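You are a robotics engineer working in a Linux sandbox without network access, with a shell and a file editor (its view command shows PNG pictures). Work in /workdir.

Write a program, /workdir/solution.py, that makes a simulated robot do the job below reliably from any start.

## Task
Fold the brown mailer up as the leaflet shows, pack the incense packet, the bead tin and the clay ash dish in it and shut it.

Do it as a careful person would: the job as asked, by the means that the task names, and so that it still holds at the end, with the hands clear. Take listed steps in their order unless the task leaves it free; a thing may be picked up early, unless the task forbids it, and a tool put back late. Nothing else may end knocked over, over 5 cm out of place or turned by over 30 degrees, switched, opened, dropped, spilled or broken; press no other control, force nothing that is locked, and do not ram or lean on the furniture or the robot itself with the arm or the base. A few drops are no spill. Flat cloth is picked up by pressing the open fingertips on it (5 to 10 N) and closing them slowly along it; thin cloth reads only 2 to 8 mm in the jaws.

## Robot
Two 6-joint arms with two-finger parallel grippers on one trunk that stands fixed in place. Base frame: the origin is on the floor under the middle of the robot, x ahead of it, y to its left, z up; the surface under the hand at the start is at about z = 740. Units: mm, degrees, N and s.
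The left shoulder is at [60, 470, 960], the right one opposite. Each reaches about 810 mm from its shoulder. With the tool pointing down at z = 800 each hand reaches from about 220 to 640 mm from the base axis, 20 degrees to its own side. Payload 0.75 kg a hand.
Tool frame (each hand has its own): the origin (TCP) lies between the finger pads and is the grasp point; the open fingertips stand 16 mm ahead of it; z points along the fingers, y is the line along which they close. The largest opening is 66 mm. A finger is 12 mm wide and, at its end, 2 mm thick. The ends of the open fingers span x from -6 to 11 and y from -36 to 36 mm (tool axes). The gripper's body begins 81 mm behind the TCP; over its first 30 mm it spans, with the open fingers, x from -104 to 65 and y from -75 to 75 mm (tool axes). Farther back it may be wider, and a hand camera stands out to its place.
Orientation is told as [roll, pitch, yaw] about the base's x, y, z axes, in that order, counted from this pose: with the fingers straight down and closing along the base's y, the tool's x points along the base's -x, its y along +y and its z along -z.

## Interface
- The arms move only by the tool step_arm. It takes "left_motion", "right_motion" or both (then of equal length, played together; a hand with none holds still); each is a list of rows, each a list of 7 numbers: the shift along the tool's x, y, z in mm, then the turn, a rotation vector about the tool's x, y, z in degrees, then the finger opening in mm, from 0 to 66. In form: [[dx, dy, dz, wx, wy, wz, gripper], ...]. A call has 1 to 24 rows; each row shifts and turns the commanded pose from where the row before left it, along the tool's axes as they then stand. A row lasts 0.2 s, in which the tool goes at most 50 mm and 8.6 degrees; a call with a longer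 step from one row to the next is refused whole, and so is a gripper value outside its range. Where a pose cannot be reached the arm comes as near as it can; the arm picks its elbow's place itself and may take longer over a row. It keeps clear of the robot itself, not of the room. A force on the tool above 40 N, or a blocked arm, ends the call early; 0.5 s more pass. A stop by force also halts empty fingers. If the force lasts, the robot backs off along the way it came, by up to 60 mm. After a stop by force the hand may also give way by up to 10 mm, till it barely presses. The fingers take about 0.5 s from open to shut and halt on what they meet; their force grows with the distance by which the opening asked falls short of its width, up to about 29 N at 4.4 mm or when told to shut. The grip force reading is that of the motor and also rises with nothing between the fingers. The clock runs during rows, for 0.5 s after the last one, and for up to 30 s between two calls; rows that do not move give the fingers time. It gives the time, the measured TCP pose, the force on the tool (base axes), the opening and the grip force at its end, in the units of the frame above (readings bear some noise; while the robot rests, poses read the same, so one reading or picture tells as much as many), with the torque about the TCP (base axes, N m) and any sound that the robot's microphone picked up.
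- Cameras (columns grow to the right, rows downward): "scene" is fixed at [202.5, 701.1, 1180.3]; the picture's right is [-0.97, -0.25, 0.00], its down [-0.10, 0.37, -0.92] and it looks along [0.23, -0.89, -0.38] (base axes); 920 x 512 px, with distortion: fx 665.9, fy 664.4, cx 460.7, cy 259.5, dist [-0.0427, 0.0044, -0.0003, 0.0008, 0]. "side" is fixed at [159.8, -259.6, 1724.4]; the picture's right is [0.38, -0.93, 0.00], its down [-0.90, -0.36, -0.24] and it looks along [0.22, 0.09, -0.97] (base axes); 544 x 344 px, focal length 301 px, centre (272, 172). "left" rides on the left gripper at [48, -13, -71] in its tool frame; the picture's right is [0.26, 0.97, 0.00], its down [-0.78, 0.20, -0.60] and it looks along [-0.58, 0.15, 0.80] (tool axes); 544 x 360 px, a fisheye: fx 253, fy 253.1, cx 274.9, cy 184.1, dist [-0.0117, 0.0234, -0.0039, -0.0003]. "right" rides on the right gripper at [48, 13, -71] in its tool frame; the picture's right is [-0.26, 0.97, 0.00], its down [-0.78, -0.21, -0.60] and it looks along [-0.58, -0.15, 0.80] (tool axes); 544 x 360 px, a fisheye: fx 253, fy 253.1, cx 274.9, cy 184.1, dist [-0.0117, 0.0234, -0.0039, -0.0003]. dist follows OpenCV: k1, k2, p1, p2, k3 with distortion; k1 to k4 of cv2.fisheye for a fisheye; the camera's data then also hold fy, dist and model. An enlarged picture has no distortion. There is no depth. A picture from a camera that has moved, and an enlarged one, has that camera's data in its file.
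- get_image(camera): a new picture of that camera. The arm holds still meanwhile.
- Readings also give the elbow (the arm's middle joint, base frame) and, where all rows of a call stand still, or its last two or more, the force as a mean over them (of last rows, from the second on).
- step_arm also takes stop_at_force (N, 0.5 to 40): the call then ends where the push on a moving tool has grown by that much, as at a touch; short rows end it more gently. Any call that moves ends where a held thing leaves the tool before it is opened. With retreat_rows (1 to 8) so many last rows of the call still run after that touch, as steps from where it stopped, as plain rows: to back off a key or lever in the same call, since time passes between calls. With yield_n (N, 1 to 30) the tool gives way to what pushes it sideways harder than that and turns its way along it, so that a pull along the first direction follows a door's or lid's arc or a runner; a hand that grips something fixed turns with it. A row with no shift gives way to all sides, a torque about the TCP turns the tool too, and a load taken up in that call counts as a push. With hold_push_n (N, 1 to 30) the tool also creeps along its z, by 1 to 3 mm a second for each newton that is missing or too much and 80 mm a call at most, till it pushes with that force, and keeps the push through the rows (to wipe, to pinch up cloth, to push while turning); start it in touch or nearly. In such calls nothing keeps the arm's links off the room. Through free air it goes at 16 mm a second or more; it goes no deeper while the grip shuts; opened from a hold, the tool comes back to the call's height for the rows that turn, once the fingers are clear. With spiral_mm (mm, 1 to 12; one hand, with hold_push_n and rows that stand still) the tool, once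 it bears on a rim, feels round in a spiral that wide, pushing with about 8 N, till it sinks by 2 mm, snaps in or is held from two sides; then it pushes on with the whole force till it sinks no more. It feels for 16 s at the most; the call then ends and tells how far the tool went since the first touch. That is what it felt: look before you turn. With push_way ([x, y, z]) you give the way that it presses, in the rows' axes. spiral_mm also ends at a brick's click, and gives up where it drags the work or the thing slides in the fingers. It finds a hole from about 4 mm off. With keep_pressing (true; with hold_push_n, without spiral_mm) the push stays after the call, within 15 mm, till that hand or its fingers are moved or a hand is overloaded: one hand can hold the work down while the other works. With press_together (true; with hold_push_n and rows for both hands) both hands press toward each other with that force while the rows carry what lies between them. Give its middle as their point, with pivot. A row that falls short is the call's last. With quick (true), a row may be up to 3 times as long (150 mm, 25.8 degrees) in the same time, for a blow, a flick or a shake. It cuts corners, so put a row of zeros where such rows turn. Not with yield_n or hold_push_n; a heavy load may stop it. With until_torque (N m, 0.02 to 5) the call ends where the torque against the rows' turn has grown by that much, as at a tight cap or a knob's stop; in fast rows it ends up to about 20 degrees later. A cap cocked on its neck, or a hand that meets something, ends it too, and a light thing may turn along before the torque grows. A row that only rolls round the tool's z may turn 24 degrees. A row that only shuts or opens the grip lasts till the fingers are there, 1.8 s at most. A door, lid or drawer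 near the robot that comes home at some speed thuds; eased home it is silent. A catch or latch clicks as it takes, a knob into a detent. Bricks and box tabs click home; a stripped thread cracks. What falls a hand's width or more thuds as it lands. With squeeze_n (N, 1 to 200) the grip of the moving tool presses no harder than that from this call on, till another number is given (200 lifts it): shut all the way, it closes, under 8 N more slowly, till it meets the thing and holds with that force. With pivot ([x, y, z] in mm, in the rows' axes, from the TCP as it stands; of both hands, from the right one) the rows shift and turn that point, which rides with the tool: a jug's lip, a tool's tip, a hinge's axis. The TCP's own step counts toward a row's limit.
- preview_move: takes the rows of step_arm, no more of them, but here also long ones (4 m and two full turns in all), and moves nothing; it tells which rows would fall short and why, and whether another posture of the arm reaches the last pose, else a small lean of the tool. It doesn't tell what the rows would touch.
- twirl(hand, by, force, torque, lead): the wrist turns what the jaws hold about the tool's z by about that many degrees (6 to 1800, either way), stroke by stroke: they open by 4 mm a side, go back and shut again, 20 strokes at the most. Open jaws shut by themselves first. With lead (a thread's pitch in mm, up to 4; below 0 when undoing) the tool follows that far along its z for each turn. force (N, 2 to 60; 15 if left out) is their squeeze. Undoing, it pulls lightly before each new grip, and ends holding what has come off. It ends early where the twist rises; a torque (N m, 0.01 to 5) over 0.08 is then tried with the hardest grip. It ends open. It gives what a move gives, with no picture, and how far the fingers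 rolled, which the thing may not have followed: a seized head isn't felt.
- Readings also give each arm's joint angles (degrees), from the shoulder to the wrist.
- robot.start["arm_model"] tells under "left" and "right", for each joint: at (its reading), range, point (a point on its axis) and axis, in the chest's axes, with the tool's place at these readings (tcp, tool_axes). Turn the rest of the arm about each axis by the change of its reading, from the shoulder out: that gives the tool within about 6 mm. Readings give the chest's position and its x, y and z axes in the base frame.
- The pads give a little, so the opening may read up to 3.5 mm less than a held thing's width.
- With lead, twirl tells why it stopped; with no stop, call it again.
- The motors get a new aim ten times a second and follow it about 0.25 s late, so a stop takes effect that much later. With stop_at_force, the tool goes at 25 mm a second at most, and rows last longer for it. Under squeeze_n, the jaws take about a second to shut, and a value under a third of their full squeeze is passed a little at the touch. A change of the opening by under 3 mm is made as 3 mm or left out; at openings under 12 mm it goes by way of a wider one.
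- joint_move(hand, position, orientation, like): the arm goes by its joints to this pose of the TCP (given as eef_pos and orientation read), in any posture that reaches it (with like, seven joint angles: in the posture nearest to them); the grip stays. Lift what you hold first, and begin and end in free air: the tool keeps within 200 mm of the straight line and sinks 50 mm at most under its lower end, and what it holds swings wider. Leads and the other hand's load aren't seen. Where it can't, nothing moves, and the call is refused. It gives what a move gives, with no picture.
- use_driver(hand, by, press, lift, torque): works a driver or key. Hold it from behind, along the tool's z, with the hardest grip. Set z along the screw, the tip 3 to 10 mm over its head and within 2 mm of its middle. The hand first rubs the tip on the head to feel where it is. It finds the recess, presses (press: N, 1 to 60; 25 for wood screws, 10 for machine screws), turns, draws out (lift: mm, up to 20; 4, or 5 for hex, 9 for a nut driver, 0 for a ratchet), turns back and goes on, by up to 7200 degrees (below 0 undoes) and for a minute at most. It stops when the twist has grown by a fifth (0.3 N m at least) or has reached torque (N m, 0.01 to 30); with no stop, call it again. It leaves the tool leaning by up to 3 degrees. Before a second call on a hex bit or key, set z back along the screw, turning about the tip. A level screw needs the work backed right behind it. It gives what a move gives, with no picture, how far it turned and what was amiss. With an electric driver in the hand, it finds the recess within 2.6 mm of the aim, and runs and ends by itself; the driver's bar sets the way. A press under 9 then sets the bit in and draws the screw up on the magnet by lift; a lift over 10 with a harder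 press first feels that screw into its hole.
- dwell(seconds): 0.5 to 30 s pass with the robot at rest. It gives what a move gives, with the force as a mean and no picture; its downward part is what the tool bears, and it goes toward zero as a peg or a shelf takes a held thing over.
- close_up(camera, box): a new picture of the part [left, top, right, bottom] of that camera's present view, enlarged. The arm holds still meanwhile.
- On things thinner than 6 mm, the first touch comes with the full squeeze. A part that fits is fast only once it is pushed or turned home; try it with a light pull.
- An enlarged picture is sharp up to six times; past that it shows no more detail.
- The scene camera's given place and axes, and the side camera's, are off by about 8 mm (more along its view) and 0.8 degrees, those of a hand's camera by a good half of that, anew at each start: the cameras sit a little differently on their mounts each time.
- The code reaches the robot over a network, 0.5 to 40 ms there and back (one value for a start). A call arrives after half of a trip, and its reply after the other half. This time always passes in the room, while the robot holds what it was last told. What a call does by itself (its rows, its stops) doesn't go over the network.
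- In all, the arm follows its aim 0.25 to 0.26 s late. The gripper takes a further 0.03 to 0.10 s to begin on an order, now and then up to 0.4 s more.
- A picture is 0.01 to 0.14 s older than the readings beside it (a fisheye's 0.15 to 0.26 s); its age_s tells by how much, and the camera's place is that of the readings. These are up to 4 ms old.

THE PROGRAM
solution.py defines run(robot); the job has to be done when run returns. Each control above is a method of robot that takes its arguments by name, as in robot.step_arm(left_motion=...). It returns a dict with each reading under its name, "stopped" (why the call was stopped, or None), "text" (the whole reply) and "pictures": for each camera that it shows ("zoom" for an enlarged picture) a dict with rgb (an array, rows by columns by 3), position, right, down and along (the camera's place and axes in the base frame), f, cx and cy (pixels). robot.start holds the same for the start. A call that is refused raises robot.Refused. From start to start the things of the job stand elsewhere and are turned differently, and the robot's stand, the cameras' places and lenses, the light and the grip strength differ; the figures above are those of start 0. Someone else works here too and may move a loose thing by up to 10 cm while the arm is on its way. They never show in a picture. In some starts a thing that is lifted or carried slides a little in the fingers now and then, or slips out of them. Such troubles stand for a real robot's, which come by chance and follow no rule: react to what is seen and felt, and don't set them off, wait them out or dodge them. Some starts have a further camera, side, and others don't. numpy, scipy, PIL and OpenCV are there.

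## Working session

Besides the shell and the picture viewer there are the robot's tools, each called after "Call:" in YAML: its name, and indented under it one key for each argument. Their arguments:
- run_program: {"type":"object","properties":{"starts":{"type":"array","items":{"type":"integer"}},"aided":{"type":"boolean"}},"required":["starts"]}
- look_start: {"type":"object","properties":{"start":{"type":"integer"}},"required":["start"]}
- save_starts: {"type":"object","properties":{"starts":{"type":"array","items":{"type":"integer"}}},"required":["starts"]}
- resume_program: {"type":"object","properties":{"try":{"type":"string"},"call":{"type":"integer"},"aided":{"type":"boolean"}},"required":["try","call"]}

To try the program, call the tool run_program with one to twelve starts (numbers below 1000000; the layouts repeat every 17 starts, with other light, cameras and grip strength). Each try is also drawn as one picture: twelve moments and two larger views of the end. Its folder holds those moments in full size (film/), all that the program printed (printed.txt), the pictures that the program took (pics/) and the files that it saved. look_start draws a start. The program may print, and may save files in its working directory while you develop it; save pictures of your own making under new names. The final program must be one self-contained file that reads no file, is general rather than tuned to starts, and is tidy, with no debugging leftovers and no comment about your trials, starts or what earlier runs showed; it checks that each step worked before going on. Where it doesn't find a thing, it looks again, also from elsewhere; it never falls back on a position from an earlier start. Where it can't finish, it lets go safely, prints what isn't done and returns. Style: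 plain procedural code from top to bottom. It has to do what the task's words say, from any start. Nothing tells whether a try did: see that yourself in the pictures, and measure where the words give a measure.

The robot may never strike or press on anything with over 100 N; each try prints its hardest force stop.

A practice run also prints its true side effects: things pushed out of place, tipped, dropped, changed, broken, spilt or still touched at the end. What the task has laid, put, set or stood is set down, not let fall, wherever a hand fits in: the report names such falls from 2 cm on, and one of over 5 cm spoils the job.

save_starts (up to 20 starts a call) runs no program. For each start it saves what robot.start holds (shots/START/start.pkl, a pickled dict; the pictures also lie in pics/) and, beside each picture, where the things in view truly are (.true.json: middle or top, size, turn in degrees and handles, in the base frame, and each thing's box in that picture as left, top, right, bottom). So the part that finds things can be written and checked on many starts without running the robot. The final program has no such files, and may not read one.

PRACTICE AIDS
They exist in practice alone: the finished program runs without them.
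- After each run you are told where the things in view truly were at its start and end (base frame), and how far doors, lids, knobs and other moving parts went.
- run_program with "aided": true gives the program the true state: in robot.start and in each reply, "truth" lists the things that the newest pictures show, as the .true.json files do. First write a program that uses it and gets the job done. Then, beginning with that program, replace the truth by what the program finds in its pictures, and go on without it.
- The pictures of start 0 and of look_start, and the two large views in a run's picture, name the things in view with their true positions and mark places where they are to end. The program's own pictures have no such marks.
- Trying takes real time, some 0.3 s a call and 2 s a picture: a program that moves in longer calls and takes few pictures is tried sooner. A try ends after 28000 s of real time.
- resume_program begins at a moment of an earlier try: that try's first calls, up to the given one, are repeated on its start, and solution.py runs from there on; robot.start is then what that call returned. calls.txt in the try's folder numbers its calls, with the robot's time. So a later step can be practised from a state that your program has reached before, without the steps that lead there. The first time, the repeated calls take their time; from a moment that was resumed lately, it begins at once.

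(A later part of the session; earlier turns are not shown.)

View /workdir/a.png

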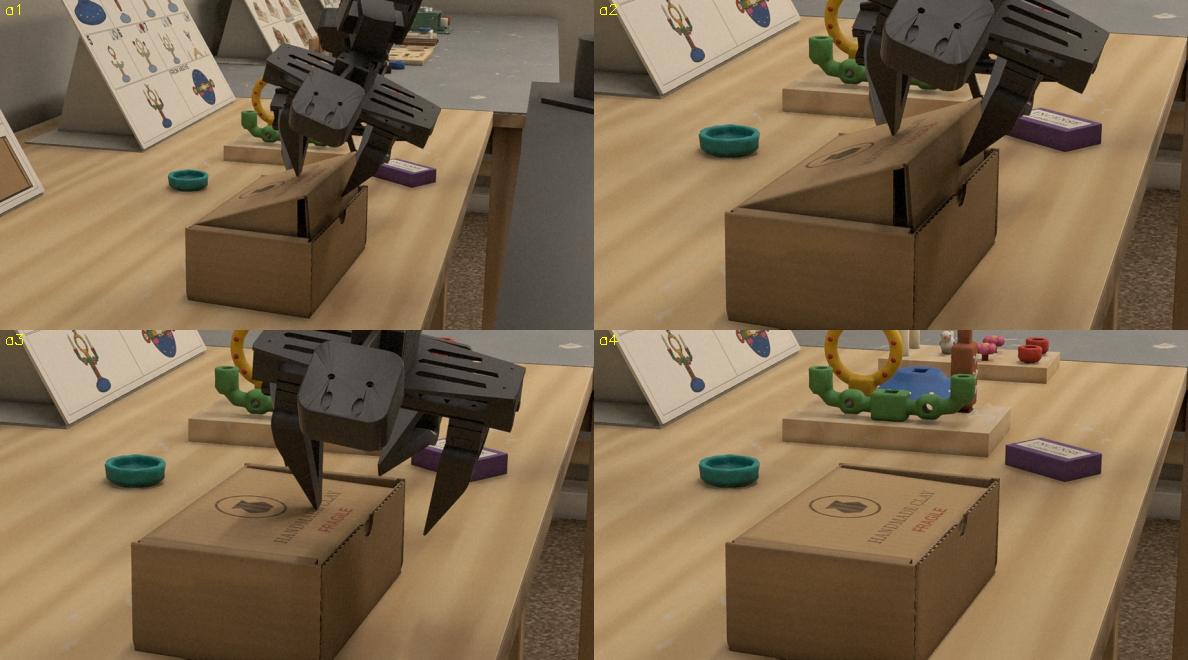

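```bash
cd /workdir && ls && wc -l *.py && cat core.py
```

```text
__pycache__
a.png
b.png
blank_raw.png
box.py
calfit.pkl
chk.py
clear.py
core.py
dev.py
fingcams.pkl
lib.py
m_scene.png
m_side.png
mont.py
old
pics
plot.py
runs
shots
solution.py
start0
stiff.py
t1.py
t2.py
v.sh
vis.py
work.py
   40 box.py
   10 chk.py
   87 clear.py
  542 core.py
  145 dev.py
  116 lib.py
   16 mont.py
   11 plot.py
   16 solution.py
   20 stiff.py
   11 t1.py
   20 t2.py
   77 vis.py
  484 work.py
 1595 total
import re
from types import SimpleNamespace

import cv2
import numpy as np
from scipy.ndimage import gaussian_filter1d
from scipy.optimize import least_squares
from scipy.spatial.transform import Rotation

TABLE = 740.0
CARD = 2.9
TIP = np.array([2.8, 0, 16.0])
SIDE = {"left": -1, "right": 1}
OTHER = {"left": "right", "right": "left"}
X, Y, Z = np.eye(3)


class Failed(Exception):
    """A step of the job could not be done."""


# ---------------------------------------------------------------- geometry

def sin(degrees):
    return np.sin(np.radians(degrees))


def cos(degrees):
    return np.cos(np.radians(degrees))


def unit(v):
    return np.asarray(v, float) / np.linalg.norm(v)


def turn(axis, degrees=1.0):
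    """Rotation matrix for a turn about an axis, or for a rotation vector in degrees."""
    return cv2.Rodrigues(np.asarray(axis, float) * np.radians(degrees))[0]


def turn_vector(R):
    return Rotation.from_matrix(R).as_rotvec(degrees=True)


def axes(along, closing):
    """Tool axes with the fingers pointing one way and closing, as nearly as can be, another."""
    z = unit(along)
    y = unit(closing - z * np.dot(closing, z))
    return np.c_[np.cross(y, z), y, z]


# ---------------------------------------------------------------- the arms

def forward(hand, q):
    """TCP, tool axes and the places of the joints for six joint angles."""
    s = SIDE[hand]
    R, p = turn(s * Z, q[0]), np.array([60, -470.0 * s, 960])
    places = [p]
    for axis, angle, link in ((Y, q[1], [59.55, 0, 300]), (Y, q[2], [0, 0, 300]), (s * Z, q[3], [0, 0, 0]),
                              (Y, q[4], [0, 0, 0]), (s * Z, q[5], [0, 0, 199.75])):
        R = R @ turn(axis, angle)
        p = p + R @ link
        places.append(p)
    return p, R, places


def inverse(hand, p, R):
    """Joint angles for a pose of the TCP; None where it lies out of reach."""
    s = SIDE[hand]
    wrist = p - 199.75 * R[:, 2] - [60, -470.0 * s, 960]
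    upper, crook = np.hypot(59.55, 300), np.degrees(np.arctan2(59.55, 300))
    c = (wrist @ wrist - upper ** 2 - 300 ** 2) / (600 * upper)
    if abs(c) >= 1:
        return None
    bend = np.degrees(np.arccos(c))
    waist = np.degrees(np.arctan2(wrist[1], wrist[0]))
    shoulder = np.degrees(np.arctan2(np.hypot(*wrist[:2]), wrist[2])
                          - np.arctan2(300 * sin(bend), upper + 300 * cos(bend))) - crook
    W = (turn(Z, waist) @ turn(Y, shoulder + bend + crook)).T @ R
    roll, pitch, spin = np.degrees([np.arctan2(W[1, 2], W[0, 2]), np.arccos(np.clip(W[2, 2], -1, 1)),
                                    np.arctan2(W[2, 1], -W[2, 0])])
    return np.array([s * waist, shoulder, bend + crook, s * roll, pitch, s * spin])


def comfortable(q):
    return q is not None and -100 < q[1] < 66 and 28 < q[2] < 172 and abs(q[3]) < 130 and 18 < q[4] < 120 \
        and abs(q[5]) < 168


def weight_torques(hand, q):
    """Torques in N m that the arm's own weight puts on the shoulder and on the elbow."""
    _, R, places = forward(hand, q)
    shoulder, elbow, wrist = places[:3]
    out = turn(SIDE[hand] * Z, q[0])[:, 0] * 9.81 / 1000
    outer = 0.4 * (0.6 * elbow + 0.4 * wrist) + 0.25 * (0.15 * elbow + 0.85 * wrist) + 0.75 * (wrist + 95 * R[:, 2])
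    return np.array([(outer - 1.4 * shoulder + 0.544 * (elbow - shoulder)) @ out, (outer - 1.4 * elbow) @ out])


def reading_error(hand, q, fit):
    """How far the joints truly stand from their readings: a fixed part and the sag under weight."""
    error = fit[:6].copy()
    error[1:3] += fit[6:8] * weight_torques(hand, q)
    return error


def read_pose(reply, hand):
    R = Rotation.from_euler("xyz", reply[hand + "_orientation"], degrees=True).as_matrix() @ np.diag([-1.0, 1, -1])
    return np.array(reply[hand + "_eef_pos"], float), R


def read_joints(job, hand):
    q = inverse(hand, *read_pose(job.reply, hand))
    return np.delete(job.reply[hand + "_joint angles"], 2) if q is None else q


def true_joints(job, hand):
    q = read_joints(job, hand)
    return q + reading_error(hand, q, job.arm[hand].fit)


def tip_pose(job, hand):
    """Where the point midway between the fingertips truly is, with the tool's axes."""
    p, R, _ = forward(hand, true_joints(job, hand))
    return p + R @ TIP, R


def tip_joints(hand, tip, R):
    return inverse(hand, tip - R @ TIP, R)


def new_job(robot):
    job = SimpleNamespace(robot=robot, reply=robot.start, arm={}, views=[], origin=None, frame=None, clicks=0)
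    for hand in SIDE:
        fit = np.zeros(14)
        fit[7] = -0.1
        job.arm[hand] = SimpleNamespace(fit=fit, sent=read_pose(robot.start, hand), grip=66.0, way=np.zeros(6),
                                        bias=np.zeros(6), drift=np.zeros(6), push=NO_PUSH)
        job.arm[hand].aim = true_joints(job, hand)
        job.arm[hand].anchor = job.arm[hand].aim.copy()
    return job


NO_PUSH = np.zeros(3)
SOFTNESS = np.array([0.74, 0.2, 0.26, 1.1, 0.6, 4.0])
FRICTION = np.array([0.28, 0.65, 0.42, 0.12, 0.1, 0.28])


def lead(hand, q, way):
    """By how much the joints' commands must lead them against friction and weight."""
    ahead = FRICTION * way
    ahead[1:3] += np.array([-0.2, 0.2]) - np.array([0.12, 0.0]) * (weight_torques(hand, q) - 6)
    return ahead


def push_lead(hand, q, push):
    """By how much the soft joints' commands must lead them for the fingertips to push with a force."""
    if not np.any(push):
        return np.zeros(6)
    tips = np.array([p + R @ TIP for p, R, _ in (forward(hand, q + 0.01 * e) for e in np.eye(7, 6))])
    return SOFTNESS * ((tips[:6] - tips[6]) @ push) / np.radians(10)


def command_rows(arm, hand, path):
    """Rows of step_arm that take the true joints along a path of (joints, opening, push)."""
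    rows = []
    for q, grip, push in path:
        moves = np.abs(q - arm.anchor) > 0.04
        arm.way = np.where(moves, np.sign(q - arm.anchor), arm.way)
        arm.anchor = np.where(moves, q, arm.anchor)
        arm.drift = arm.drift * np.exp(-np.abs(q - arm.aim).max() / 15)
        p, R, _ = forward(hand, q - reading_error(hand, q, arm.fit) + lead(hand, q, arm.way)
                          + push_lead(hand, q, push) + arm.bias + arm.drift)
        p0, R0 = arm.sent
        shift, swing = R0.T @ (p - p0), turn_vector(R0.T @ R)
        share = min(1, 49.5 / (np.linalg.norm(shift) + 1e-9), 8.5 / (np.linalg.norm(swing) + 1e-9))
        rows.append([*map(float, shift * share), *map(float, swing * share), float(grip)])
        arm.sent = (p0 + R0 @ shift * share, R0 @ turn(swing * share))
        arm.aim, arm.grip, arm.push = q, grip, push
    return rows


def learn_lead(job, hand):
    """With the hand at rest in free air, take up what is left between its aim and its place."""
    arm, q = job.arm[hand], true_joints(job, hand)
    miss = np.clip(arm.aim - q, -1.5, 1.5)
    arm.bias += 0.15 * (miss + arm.drift)
    arm.drift = 0.85 * (miss + arm.drift)
    arm.aim, arm.anchor = q, q.copy()


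def play(job, paths, carrying=False, **options):
    """Run joint paths of one or both hands together; gives the reason of a stop, or None.

    Card that springs out from between the fingers ends a call and slackens both arms; such a call is taken up again.
    """
    while any(paths.values()):
        count = min(24, max(map(len, paths.values())))
        paths = {hand: path + (path[-1:] or [held_row(job, hand)]) * (count - len(path)) for hand, path in paths.items()}
        motions = {hand + "_motion": command_rows(job.arm[hand], hand, path[:count]) for hand, path in paths.items()}
        job.reply = job.robot.step_arm(**motions, **options)
        job.clicks += job.reply["text"].count("click")
        options.pop("squeeze_n", None)
        stopped = job.reply["stopped"]
        if not stopped:
            paths = {hand: path[count:] for hand, path in paths.items()}
            continue
        for hand, arm in job.arm.items():
            arm.sent = read_pose(job.reply, hand)
        if carrying or "left the tool" not in stopped:
            for hand, arm in job.arm.items():
                arm.aim, arm.push = true_joints(job, hand), NO_PUSH
                arm.anchor = arm.aim.copy()
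            return stopped
        row = re.search(r"row (\d+)", stopped)
        done = int(row.group(1)) if row else count
        paths = {hand: paths[hand][done - 1:] + paths[hand][-1:] if hand in paths else [] for hand in SIDE}
    return None


def held_row(job, hand):
    arm = job.arm[hand]
    return arm.aim, arm.grip, arm.push


def aim_pose(job, hand):
    p, R, _ = forward(hand, job.arm[hand].aim)
    return p + R @ TIP, R


def line_path(job, hand, stations, step=25.0):
    """Joint path that takes the fingertips straight through stations of (tip, axes, opening[, push])."""
    (p0, R0), push0, path = aim_pose(job, hand), job.arm[hand].push, []
    for p, R, grip, *push in stations:
        swing, push = turn_vector(R0.T @ R), push[0] if push else NO_PUSH
        count = int(max(np.linalg.norm(p - p0) / step, np.linalg.norm(swing) / min(6.0, step / 2.5),
                        np.linalg.norm(push - push0) / 5)) + 1
        for share in np.arange(1, count + 1) / count:
            q = tip_joints(hand, p0 + (p - p0) * share, R0 @ turn(swing * share))
            if q is None:
                raise Failed("the %s hand does not reach" % hand)
            path.append((q, grip, push0 + (push - push0) * share))
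        p0, R0, push0 = p, R, push
    return path


def joint_path(job, hand, tip, R, grip):
    """Joint path for a long way through free air."""
    q0, q1 = job.arm[hand].aim, tip_joints(hand, tip, R)
    if q1 is None:
        raise Failed("the %s hand does not reach" % hand)
    for count in range(1, 90):
        way = np.linspace(q0, q1, count + 1)
        poses = [forward(hand, q) for q in way]
        if np.abs(q1 - q0).max() < 11 * count and all(
                np.linalg.norm(a[0] - b[0]) < 42 and np.linalg.norm(turn_vector(a[1].T @ b[1])) < 7.5
                for a, b in zip(poses, poses[1:])):
            break
    return [(q, grip, NO_PUSH) for q in way[1:]]


def arrive(job, hand, path):
    """End a path through free air exactly: stop a little short in every joint, then creep up by the readings."""
    arm, (goal, grip, _) = job.arm[hand], path[-1]
    came = ([arm.aim] + [row[0] for row in path])[-2]
    way = np.where(np.abs(goal - came) > 0.5, np.sign(goal - came), np.sign(goal - arm.aim))
    short = goal - 0.5 * way
    play(job, {hand: path[:-1] + [(short - 0.3 * way, grip, NO_PUSH), (short, grip, NO_PUSH)]})
    for share in (0.75, 1, 1):
        learn_lead(job, hand)
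        rest = np.maximum((goal - arm.aim) * way, 0)
        if rest.max() < 0.1:
            break
        play(job, {hand: [(arm.aim + share * rest * way, grip, NO_PUSH)]})
    learn_lead(job, hand)


# ---------------------------------------------------------------- pictures

def project(camera, points):
    """Pixels of points of the base frame."""
    d = np.asarray(points, float) - camera["position"]
    x, y, z = d @ camera["right"], d @ camera["down"], d @ camera["along"]
    k = camera.get("dist")
    if camera.get("model") == "fisheye":
        r = np.hypot(x, y) + 1e-9
        t = np.arctan2(r, z)
        t2 = np.minimum(t * t, 3)
        scale = t * (1 + t2 * (k[0] + t2 * (k[1] + t2 * (k[2] + t2 * k[3])))) / r
        u, v = x * scale, y * scale
    else:
        u, v = x / np.maximum(z, 1), y / np.maximum(z, 1)
        if k is not None:
            r2 = np.minimum(u * u + v * v, 2)
            scale = 1 + r2 * (k[0] + r2 * (k[1] + r2 * k[4]))
            u, v = (u * scale + 2 * k[2] * u * v + k[3] * (r2 + 2 * u * u),
                    v * scale + k[2] * (r2 + 2 * v * v) + 2 * k[3] * u * v)
    return np.stack([camera["f"] * u + camera["cx"], camera.get("fy", camera["f"]) * v + camera["cy"]], -1)


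def camera_axes(camera):
    return np.c_[camera["right"], camera["down"], camera["along"]]


def placed(camera, position, R):
    return {**camera, "position": position, "right": R[:, 0], "down": R[:, 1], "along": R[:, 2]}


def nudged(camera, change):
    """The camera shifted by three numbers in mm and turned by three in degrees."""
    return placed(camera, camera["position"] + change[:3], turn(change[3:]) @ camera_axes(camera))


def sample(image, pixels):
    """Values of a one-channel image between its pixels; zero outside it."""
    flat = pixels.reshape(-1, 2).astype(np.float32)
    grid = np.pad(flat, ((0, -len(flat) % 1024), (0, 0))).reshape(-1, 1024, 2)
    return cv2.remap(image, grid[..., 0], grid[..., 1], cv2.INTER_LINEAR).ravel()[:len(flat)].reshape(pixels.shape[:-1])


def camera_pose(view, fit):
    """Where a hand's camera truly was, given the fit of that arm's joints and of the camera's mount."""
    p, R, _ = forward(view.hand, view.q + reading_error(view.hand, view.q, fit))
    return p + R @ (view.mount + fit[8:11]), R @ turn(fit[11:]) @ view.mount_axes


def hand_view(job, hand):
    """A new picture of a hand's camera, placed where the camera truly is."""
    picture = job.robot.get_image(camera=hand)["pictures"][hand]
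    p, R = read_pose(job.reply, hand)
    view = SimpleNamespace(hand=hand, q=read_joints(job, hand), mount=R.T @ (picture["position"] - p),
                           mount_axes=R.T @ camera_axes(picture))
    view.camera = placed(picture, *camera_pose(view, job.arm[hand].fit))
    return view


# ---------------------------------------------------------------- the flat blank in pictures

OUTLINE = [[(0, -106), (5, -107), (9, -110.5), (11, -116.9), (90.5, -116.9), (90.5, -115.3), (114.6, -113.1),
            (139.5, -99.4), (139.5, -60), (135.3, -56.2)],
           [(139, -55.3), (157, -55.3), (157, -51.3), (223.4, -48.4), (223.4, -40)],
           [(223.4, -17), (223.4, 17)],
           [(223.4, 40), (223.4, 48.4), (157, 51.3), (157, 55.3), (139, 55.3)],
           [(135.3, 56.2), (139.5, 60), (139.5, 99.4), (114.6, 113.1), (98, 114.6)],
           [(101.6, 125.4), (109.4, 130.7), (120.3, 142.6), (128.2, 152.3), (135.9, 163.2), (135.9, 195.3),
            (82.8, 214.1), (82.8, 221)],
           [(77.5, 223), (77.5, 256), (75.5, 265), (71, 272), (64, 276.4), (55.5, 277.8), (0, 277.8)]]
CREASES = [[(0, -54), (88, -54)], [(0, 54), (88, 54)], [(0, 117), (80, 117)], [(0, 220.5), (76, 220.5)],
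           [(93.2, -14), (93.2, 14)], [(93.2, 42), (93.2, 50)], [(93.2, -50), (93.2, -42)], [(160, -48), (160, 48)],
           [(86.6, 19), (86.6, 37)], [(86.6, -37), (86.6, -19)], [(90, -112), (90, -60)], [(90, 60), (90, 112)],
           [(82, 124), (82, 210)]]


def blank_marks():
    """Points along the flat blank's rim and creases, with their outward normals and a flag for creases."""
    marks = []
    for crease, lines in enumerate((OUTLINE, CREASES)):
        for line in lines:
            for a, b in zip(np.array(line, float), line[1:]):
                count, (dx, dy) = int(round(np.linalg.norm(b - a) / 4)), unit(b - a)
                for k in range(count):
                    x, y = a + (b - a) * (k + 0.5) / count
                    marks += [[s * x, y, CARD, s * dy, -dx, 0, crease] for s in (1, -1)]
    marks = np.array(marks)
    return marks[:, :3], marks[:, 3:6], marks[:, 6] > 0


def tones(camera):
    """A hue that is higher on wood than on card, the log brightness, and where either can be trusted."""
    log = np.log(cv2.GaussianBlur(camera["rgb"].astype(np.float32), (0, 0), 0.7) + 3)
    hue, light = 2.5 * log[..., 1] - log[..., 2] - 1.5 * log[..., 0], log[..., 1]
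    good = ((log[..., 0] - log[..., 2] > 0.3) & (light > np.percentile(light, 80) - 1)).astype(np.uint8)
    good = cv2.morphologyEx(good, cv2.MORPH_CLOSE, np.ones((5, 5), np.uint8))
    return hue, light, cv2.erode(good, np.ones((5, 5), np.uint8), borderValue=0).astype(np.float32)


def match_blank(camera, origin, frame, doubt=1.0):
    """Move a camera till the flat blank's model fits its picture.

    Gives the moved camera, the information matrix of its pose and the share of the marks that were found.
    """
    hue, light, good = tones(camera)
    points, normals, crease = blank_marks()
    width = np.where(np.abs(points[:, 0]) == 160, 4.5, 2.4)
    points, normals = points @ frame.T + origin, normals @ frame.T
    points[~crease & (np.sum(normals * (camera["position"] - points), 1) > 0), 2] -= CARD

    def marks_seen(change):
        moved = nudged(camera, change)
        at = project(moved, points)
        along = project(moved, points + np.cross(normals, Z)) - at
        along /= np.linalg.norm(along, axis=1)[:, None]
        across = np.c_[-along[:, 1], along[:, 0]]
        scale = np.sum(across * (project(moved, points + normals) - at), 1)
        return at, along, across * np.sign(scale)[:, None], np.abs(scale)

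    smooth = cv2.GaussianBlur(hue * good, (0, 0), 3) / (cv2.GaussianBlur(good, (0, 0), 3) + 1e-3)
    slopes = [np.clip(cv2.Sobel(smooth, -1, *way) / 8, -0.01, 0.01) * good for way in ((1, 0), (0, 1))]
    across = marks_seen(np.zeros(6))[2][~crease]
    random, spread = np.random.default_rng(0), np.array([8, 8, 6, 3, 3, 3]) * doubt
    tried = random.normal(size=(400, 6)) * spread
    for shrink in (0.4, 0.25, 0.15, 0.1, 0.05):
        at = np.array([project(nudged(camera, change), points[~crease]) for change in tried])
        score = np.sum(sample(slopes[0], at) * across[:, 0] + sample(slopes[1], at) * across[:, 1], 1)
        best = tried[np.argsort(-score)[:12]]
        tried = np.r_[best, np.repeat(best, 14, 0) + random.normal(size=(168, 6)) * spread * shrink]
    change, offsets, index = best[0], np.arange(-30, 30.1, 0.5), np.arange(len(points))
    prior = np.diag(1 / np.array([15, 15, 15, 6, 6, 6.0]) ** 2)
    for reach in (8, 6, 5, 4, 3, 2.5, 2.5):
        at, along, across, scale = marks_seen(change)
        grid = (at[:, None, None] + offsets[None, :, None, None] * across[:, None, None]
                + np.arange(-3, 4, 1.5)[None, None, :, None] * along[:, None, None])
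        clear = cv2.erode((sample(good, grid).min(2) > 0.9).astype(np.uint8), np.ones((1, 13), np.uint8)) > 0
        answer = gaussian_filter1d(sample(hue, grid).mean(2), 3.5, order=1) / 0.005
        profile, sigmas = sample(light, grid).mean(2), np.round(np.clip(width * scale * 2, 2, 14))
        for sigma in np.unique(sigmas[crease]):
            these = crease & (sigmas == sigma)
            answer[these] = gaussian_filter1d(profile[these], sigma, order=2) * sigma ** 2 / 0.018
        distance, weight = nearest_peaks(np.where(clear & (np.abs(offsets) <= reach + 1), answer, 0), offsets, reach)
        slope = np.stack([np.sum((project(nudged(camera, change + e * 0.01), points) - at) * across, 1) * 100
                          for e in np.eye(6)], 1)
        step, information, trust = robust_step(slope, distance, weight, max(1.5, reach / 2.5), prior, change)
        change = change + step
    return nudged(camera, change), information, trust.sum() / max(60, clear[index, 60].sum())


def nearest_peaks(answer, offsets, reach):
    """For each row of answers, the offset of a strong peak near the middle and a weight for it."""
    peaks = np.where((answer >= np.roll(answer, 1, 1)) & (answer >= np.roll(answer, -1, 1)), answer, 0)
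    k = np.clip(np.argmax(np.minimum(peaks, 2) * np.exp(-0.5 * (offsets / reach) ** 2), 1), 1, len(offsets) - 2)
    a, b, c = (answer[np.arange(len(answer)), k + d] for d in (-1, 0, 1))
    fine = np.clip((c - a) / np.maximum(2 * (2 * b - a - c), 1e-6), -1, 1) * (offsets[1] - offsets[0])
    return offsets[k] + fine, np.clip((b - 0.3) / 0.5, 0, 1) * (a > 0) * (c > 0)


def robust_step(slope, distance, weight, scale, prior, so_far):
    """A Gauss-Newton step that gives little weight to what does not fit."""
    step = np.zeros(slope.shape[1])
    for _ in range(6):
        trust = weight / (1 + ((distance - slope @ step) / scale) ** 2) ** 2
        information = slope.T @ (slope * trust[:, None]) + prior
        step = np.linalg.solve(information, slope.T @ (trust * distance) - prior @ so_far)
    return step, information, trust


# ---------------------------------------------------------------- calibration on the flat blank

FIT_DOUBT = np.array([1.5, 1.5, 1.5, 2.5, 1.5, 2.5, 0.05, 0.08, 4, 4, 4, 0.5, 0.5, 0.5])


def view_blank(job, hand, doubt):
    """Picture the flat blank and note where the camera stands against it."""
    view = hand_view(job, hand)
    camera, information, view.share = match_blank(view.camera, job.origin, job.frame, doubt)
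    if view.share < 0.35:
        return False
    view.position = job.frame.T @ (camera["position"] - job.origin)
    view.axes = job.frame.T @ camera_axes(camera)
    spread = 4 * np.linalg.inv(information) + np.diag([0.4, 0.4, 0.4, 0.12, 0.12, 0.12]) ** 2
    view.whiten, view.lie = np.linalg.inv(np.linalg.cholesky(spread)), len(job.lies) - 1
    job.views.append(view)
    return True


def lie_frame(lie):
    return np.array([lie[0], lie[1], TABLE]), turn(Z, lie[2])


def calibrate(job):
    """Fit both arms' joint errors, their cameras' mounts and each lie of the blank to all views of it."""
    usual = np.zeros(14)
    usual[7] = -0.1

    def misses(x):
        fits, lies = {"left": x[:14], "right": x[14:28]}, x[28:].reshape(-1, 3)
        out = [(fit - usual) / FIT_DOUBT for fit in fits.values()] + [(lies - job.lies).ravel() / 30]
        for view in job.views:
            (p, R), (origin, frame) = camera_pose(view, fits[view.hand]), lie_frame(lies[view.lie])
            miss = view.whiten @ np.r_[p - origin - frame @ view.position, turn_vector(R @ (frame @ view.axes).T)]
            out.append(miss / (1 + miss @ miss / 25) ** 0.35)
        return np.concatenate(out)

    x = least_squares(misses, np.r_[job.arm["left"].fit, job.arm["right"].fit, np.ravel(job.lies)],
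                      ftol=1e-4, max_nfev=15).x
    for hand, fit in (("left", x[:14]), ("right", x[14:28])):
        arm = job.arm[hand]
        change = reading_error(hand, arm.aim, fit) - reading_error(hand, arm.aim, arm.fit)
        arm.fit, arm.aim, arm.anchor = fit, arm.aim + change, arm.anchor + change
    job.lies = list(x[28:].reshape(-1, 3))
    job.origin, job.frame = lie_frame(job.lies[-1])
    return misses(x)


def travel(job, hand, tip, R, grip=None, rest=0):
    """Swing a hand through free air to a pose."""
    path = joint_path(job, hand, tip, R, job.arm[hand].grip if grip is None else grip)
    stopped = play(job, {hand: path + path[-1:] * rest})
    if stopped:
        raise Failed("the %s hand met something on its way: %s" % (hand, stopped))
    learn_lead(job, hand)


def leaning(hand, tilt, toward, spin):
    """Tool axes tilted inward (toward 0) or forward (toward 90), and spun inward about the upright."""
    s = SIDE[hand]
    return axes([sin(tilt) * sin(toward), s * sin(tilt) * cos(toward), -cos(tilt)], turn(Z, s * spin) @ Y)


def looking_at(hand, target, R, distance):
    """A fingertip place in reach from which the hand's camera looks at the target, or beside it."""
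    s = SIDE[hand]
    tip = target + R @ (TIP - np.array([48, 13 * s, -71]) - distance * np.array([-0.58, -0.15 * s, 0.8]))
    tip[2] = max(tip[2], TABLE + 75)
    tip[0] = max(tip[0], 290)
    for _ in range(30):
        if comfortable(tip_joints(hand, tip, R)):
            return tip
        tip = tip + 15 * unit([330, -300 * s, TABLE + 130] - tip)
    return None


def park(job, *hands):
    paths = {hand: joint_path(job, hand, np.array([300, -330.0 * SIDE[hand], 980]), leaning(hand, 0, 0, 0),
                              job.arm[hand].grip) for hand in hands}
    play(job, paths)
    for hand in hands:
        learn_lead(job, hand)


CALIBRATION_VIEWS = [(10, 60, 20, 330), (35, 0, 40, 260), (40, -40, 90, 230), (10, 0, 100, 230), (25, 60, 60, 220),
                     (15, 180, 10, 230), (30, -20, -30, 220), (15, -70, -70, 230)]


def survey(job, hand):
    """Look at the flat blank from several sides with one hand."""
    for number, (tilt, toward, spin, distance) in enumerate(CALIBRATION_VIEWS):
        R = leaning(hand, tilt, toward, spin)
        tip = looking_at(hand, job.origin + job.frame @ [0, 50, 0] - 30 * SIDE[hand] * Y, R, distance)
        if tip is not None:
            travel(job, hand, tip, R, 66, rest=2)
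            if view_blank(job, hand, 1.0 if number < 3 else 0.5) and number in (0, 2):
                calibrate(job)
    park(job, hand)
```

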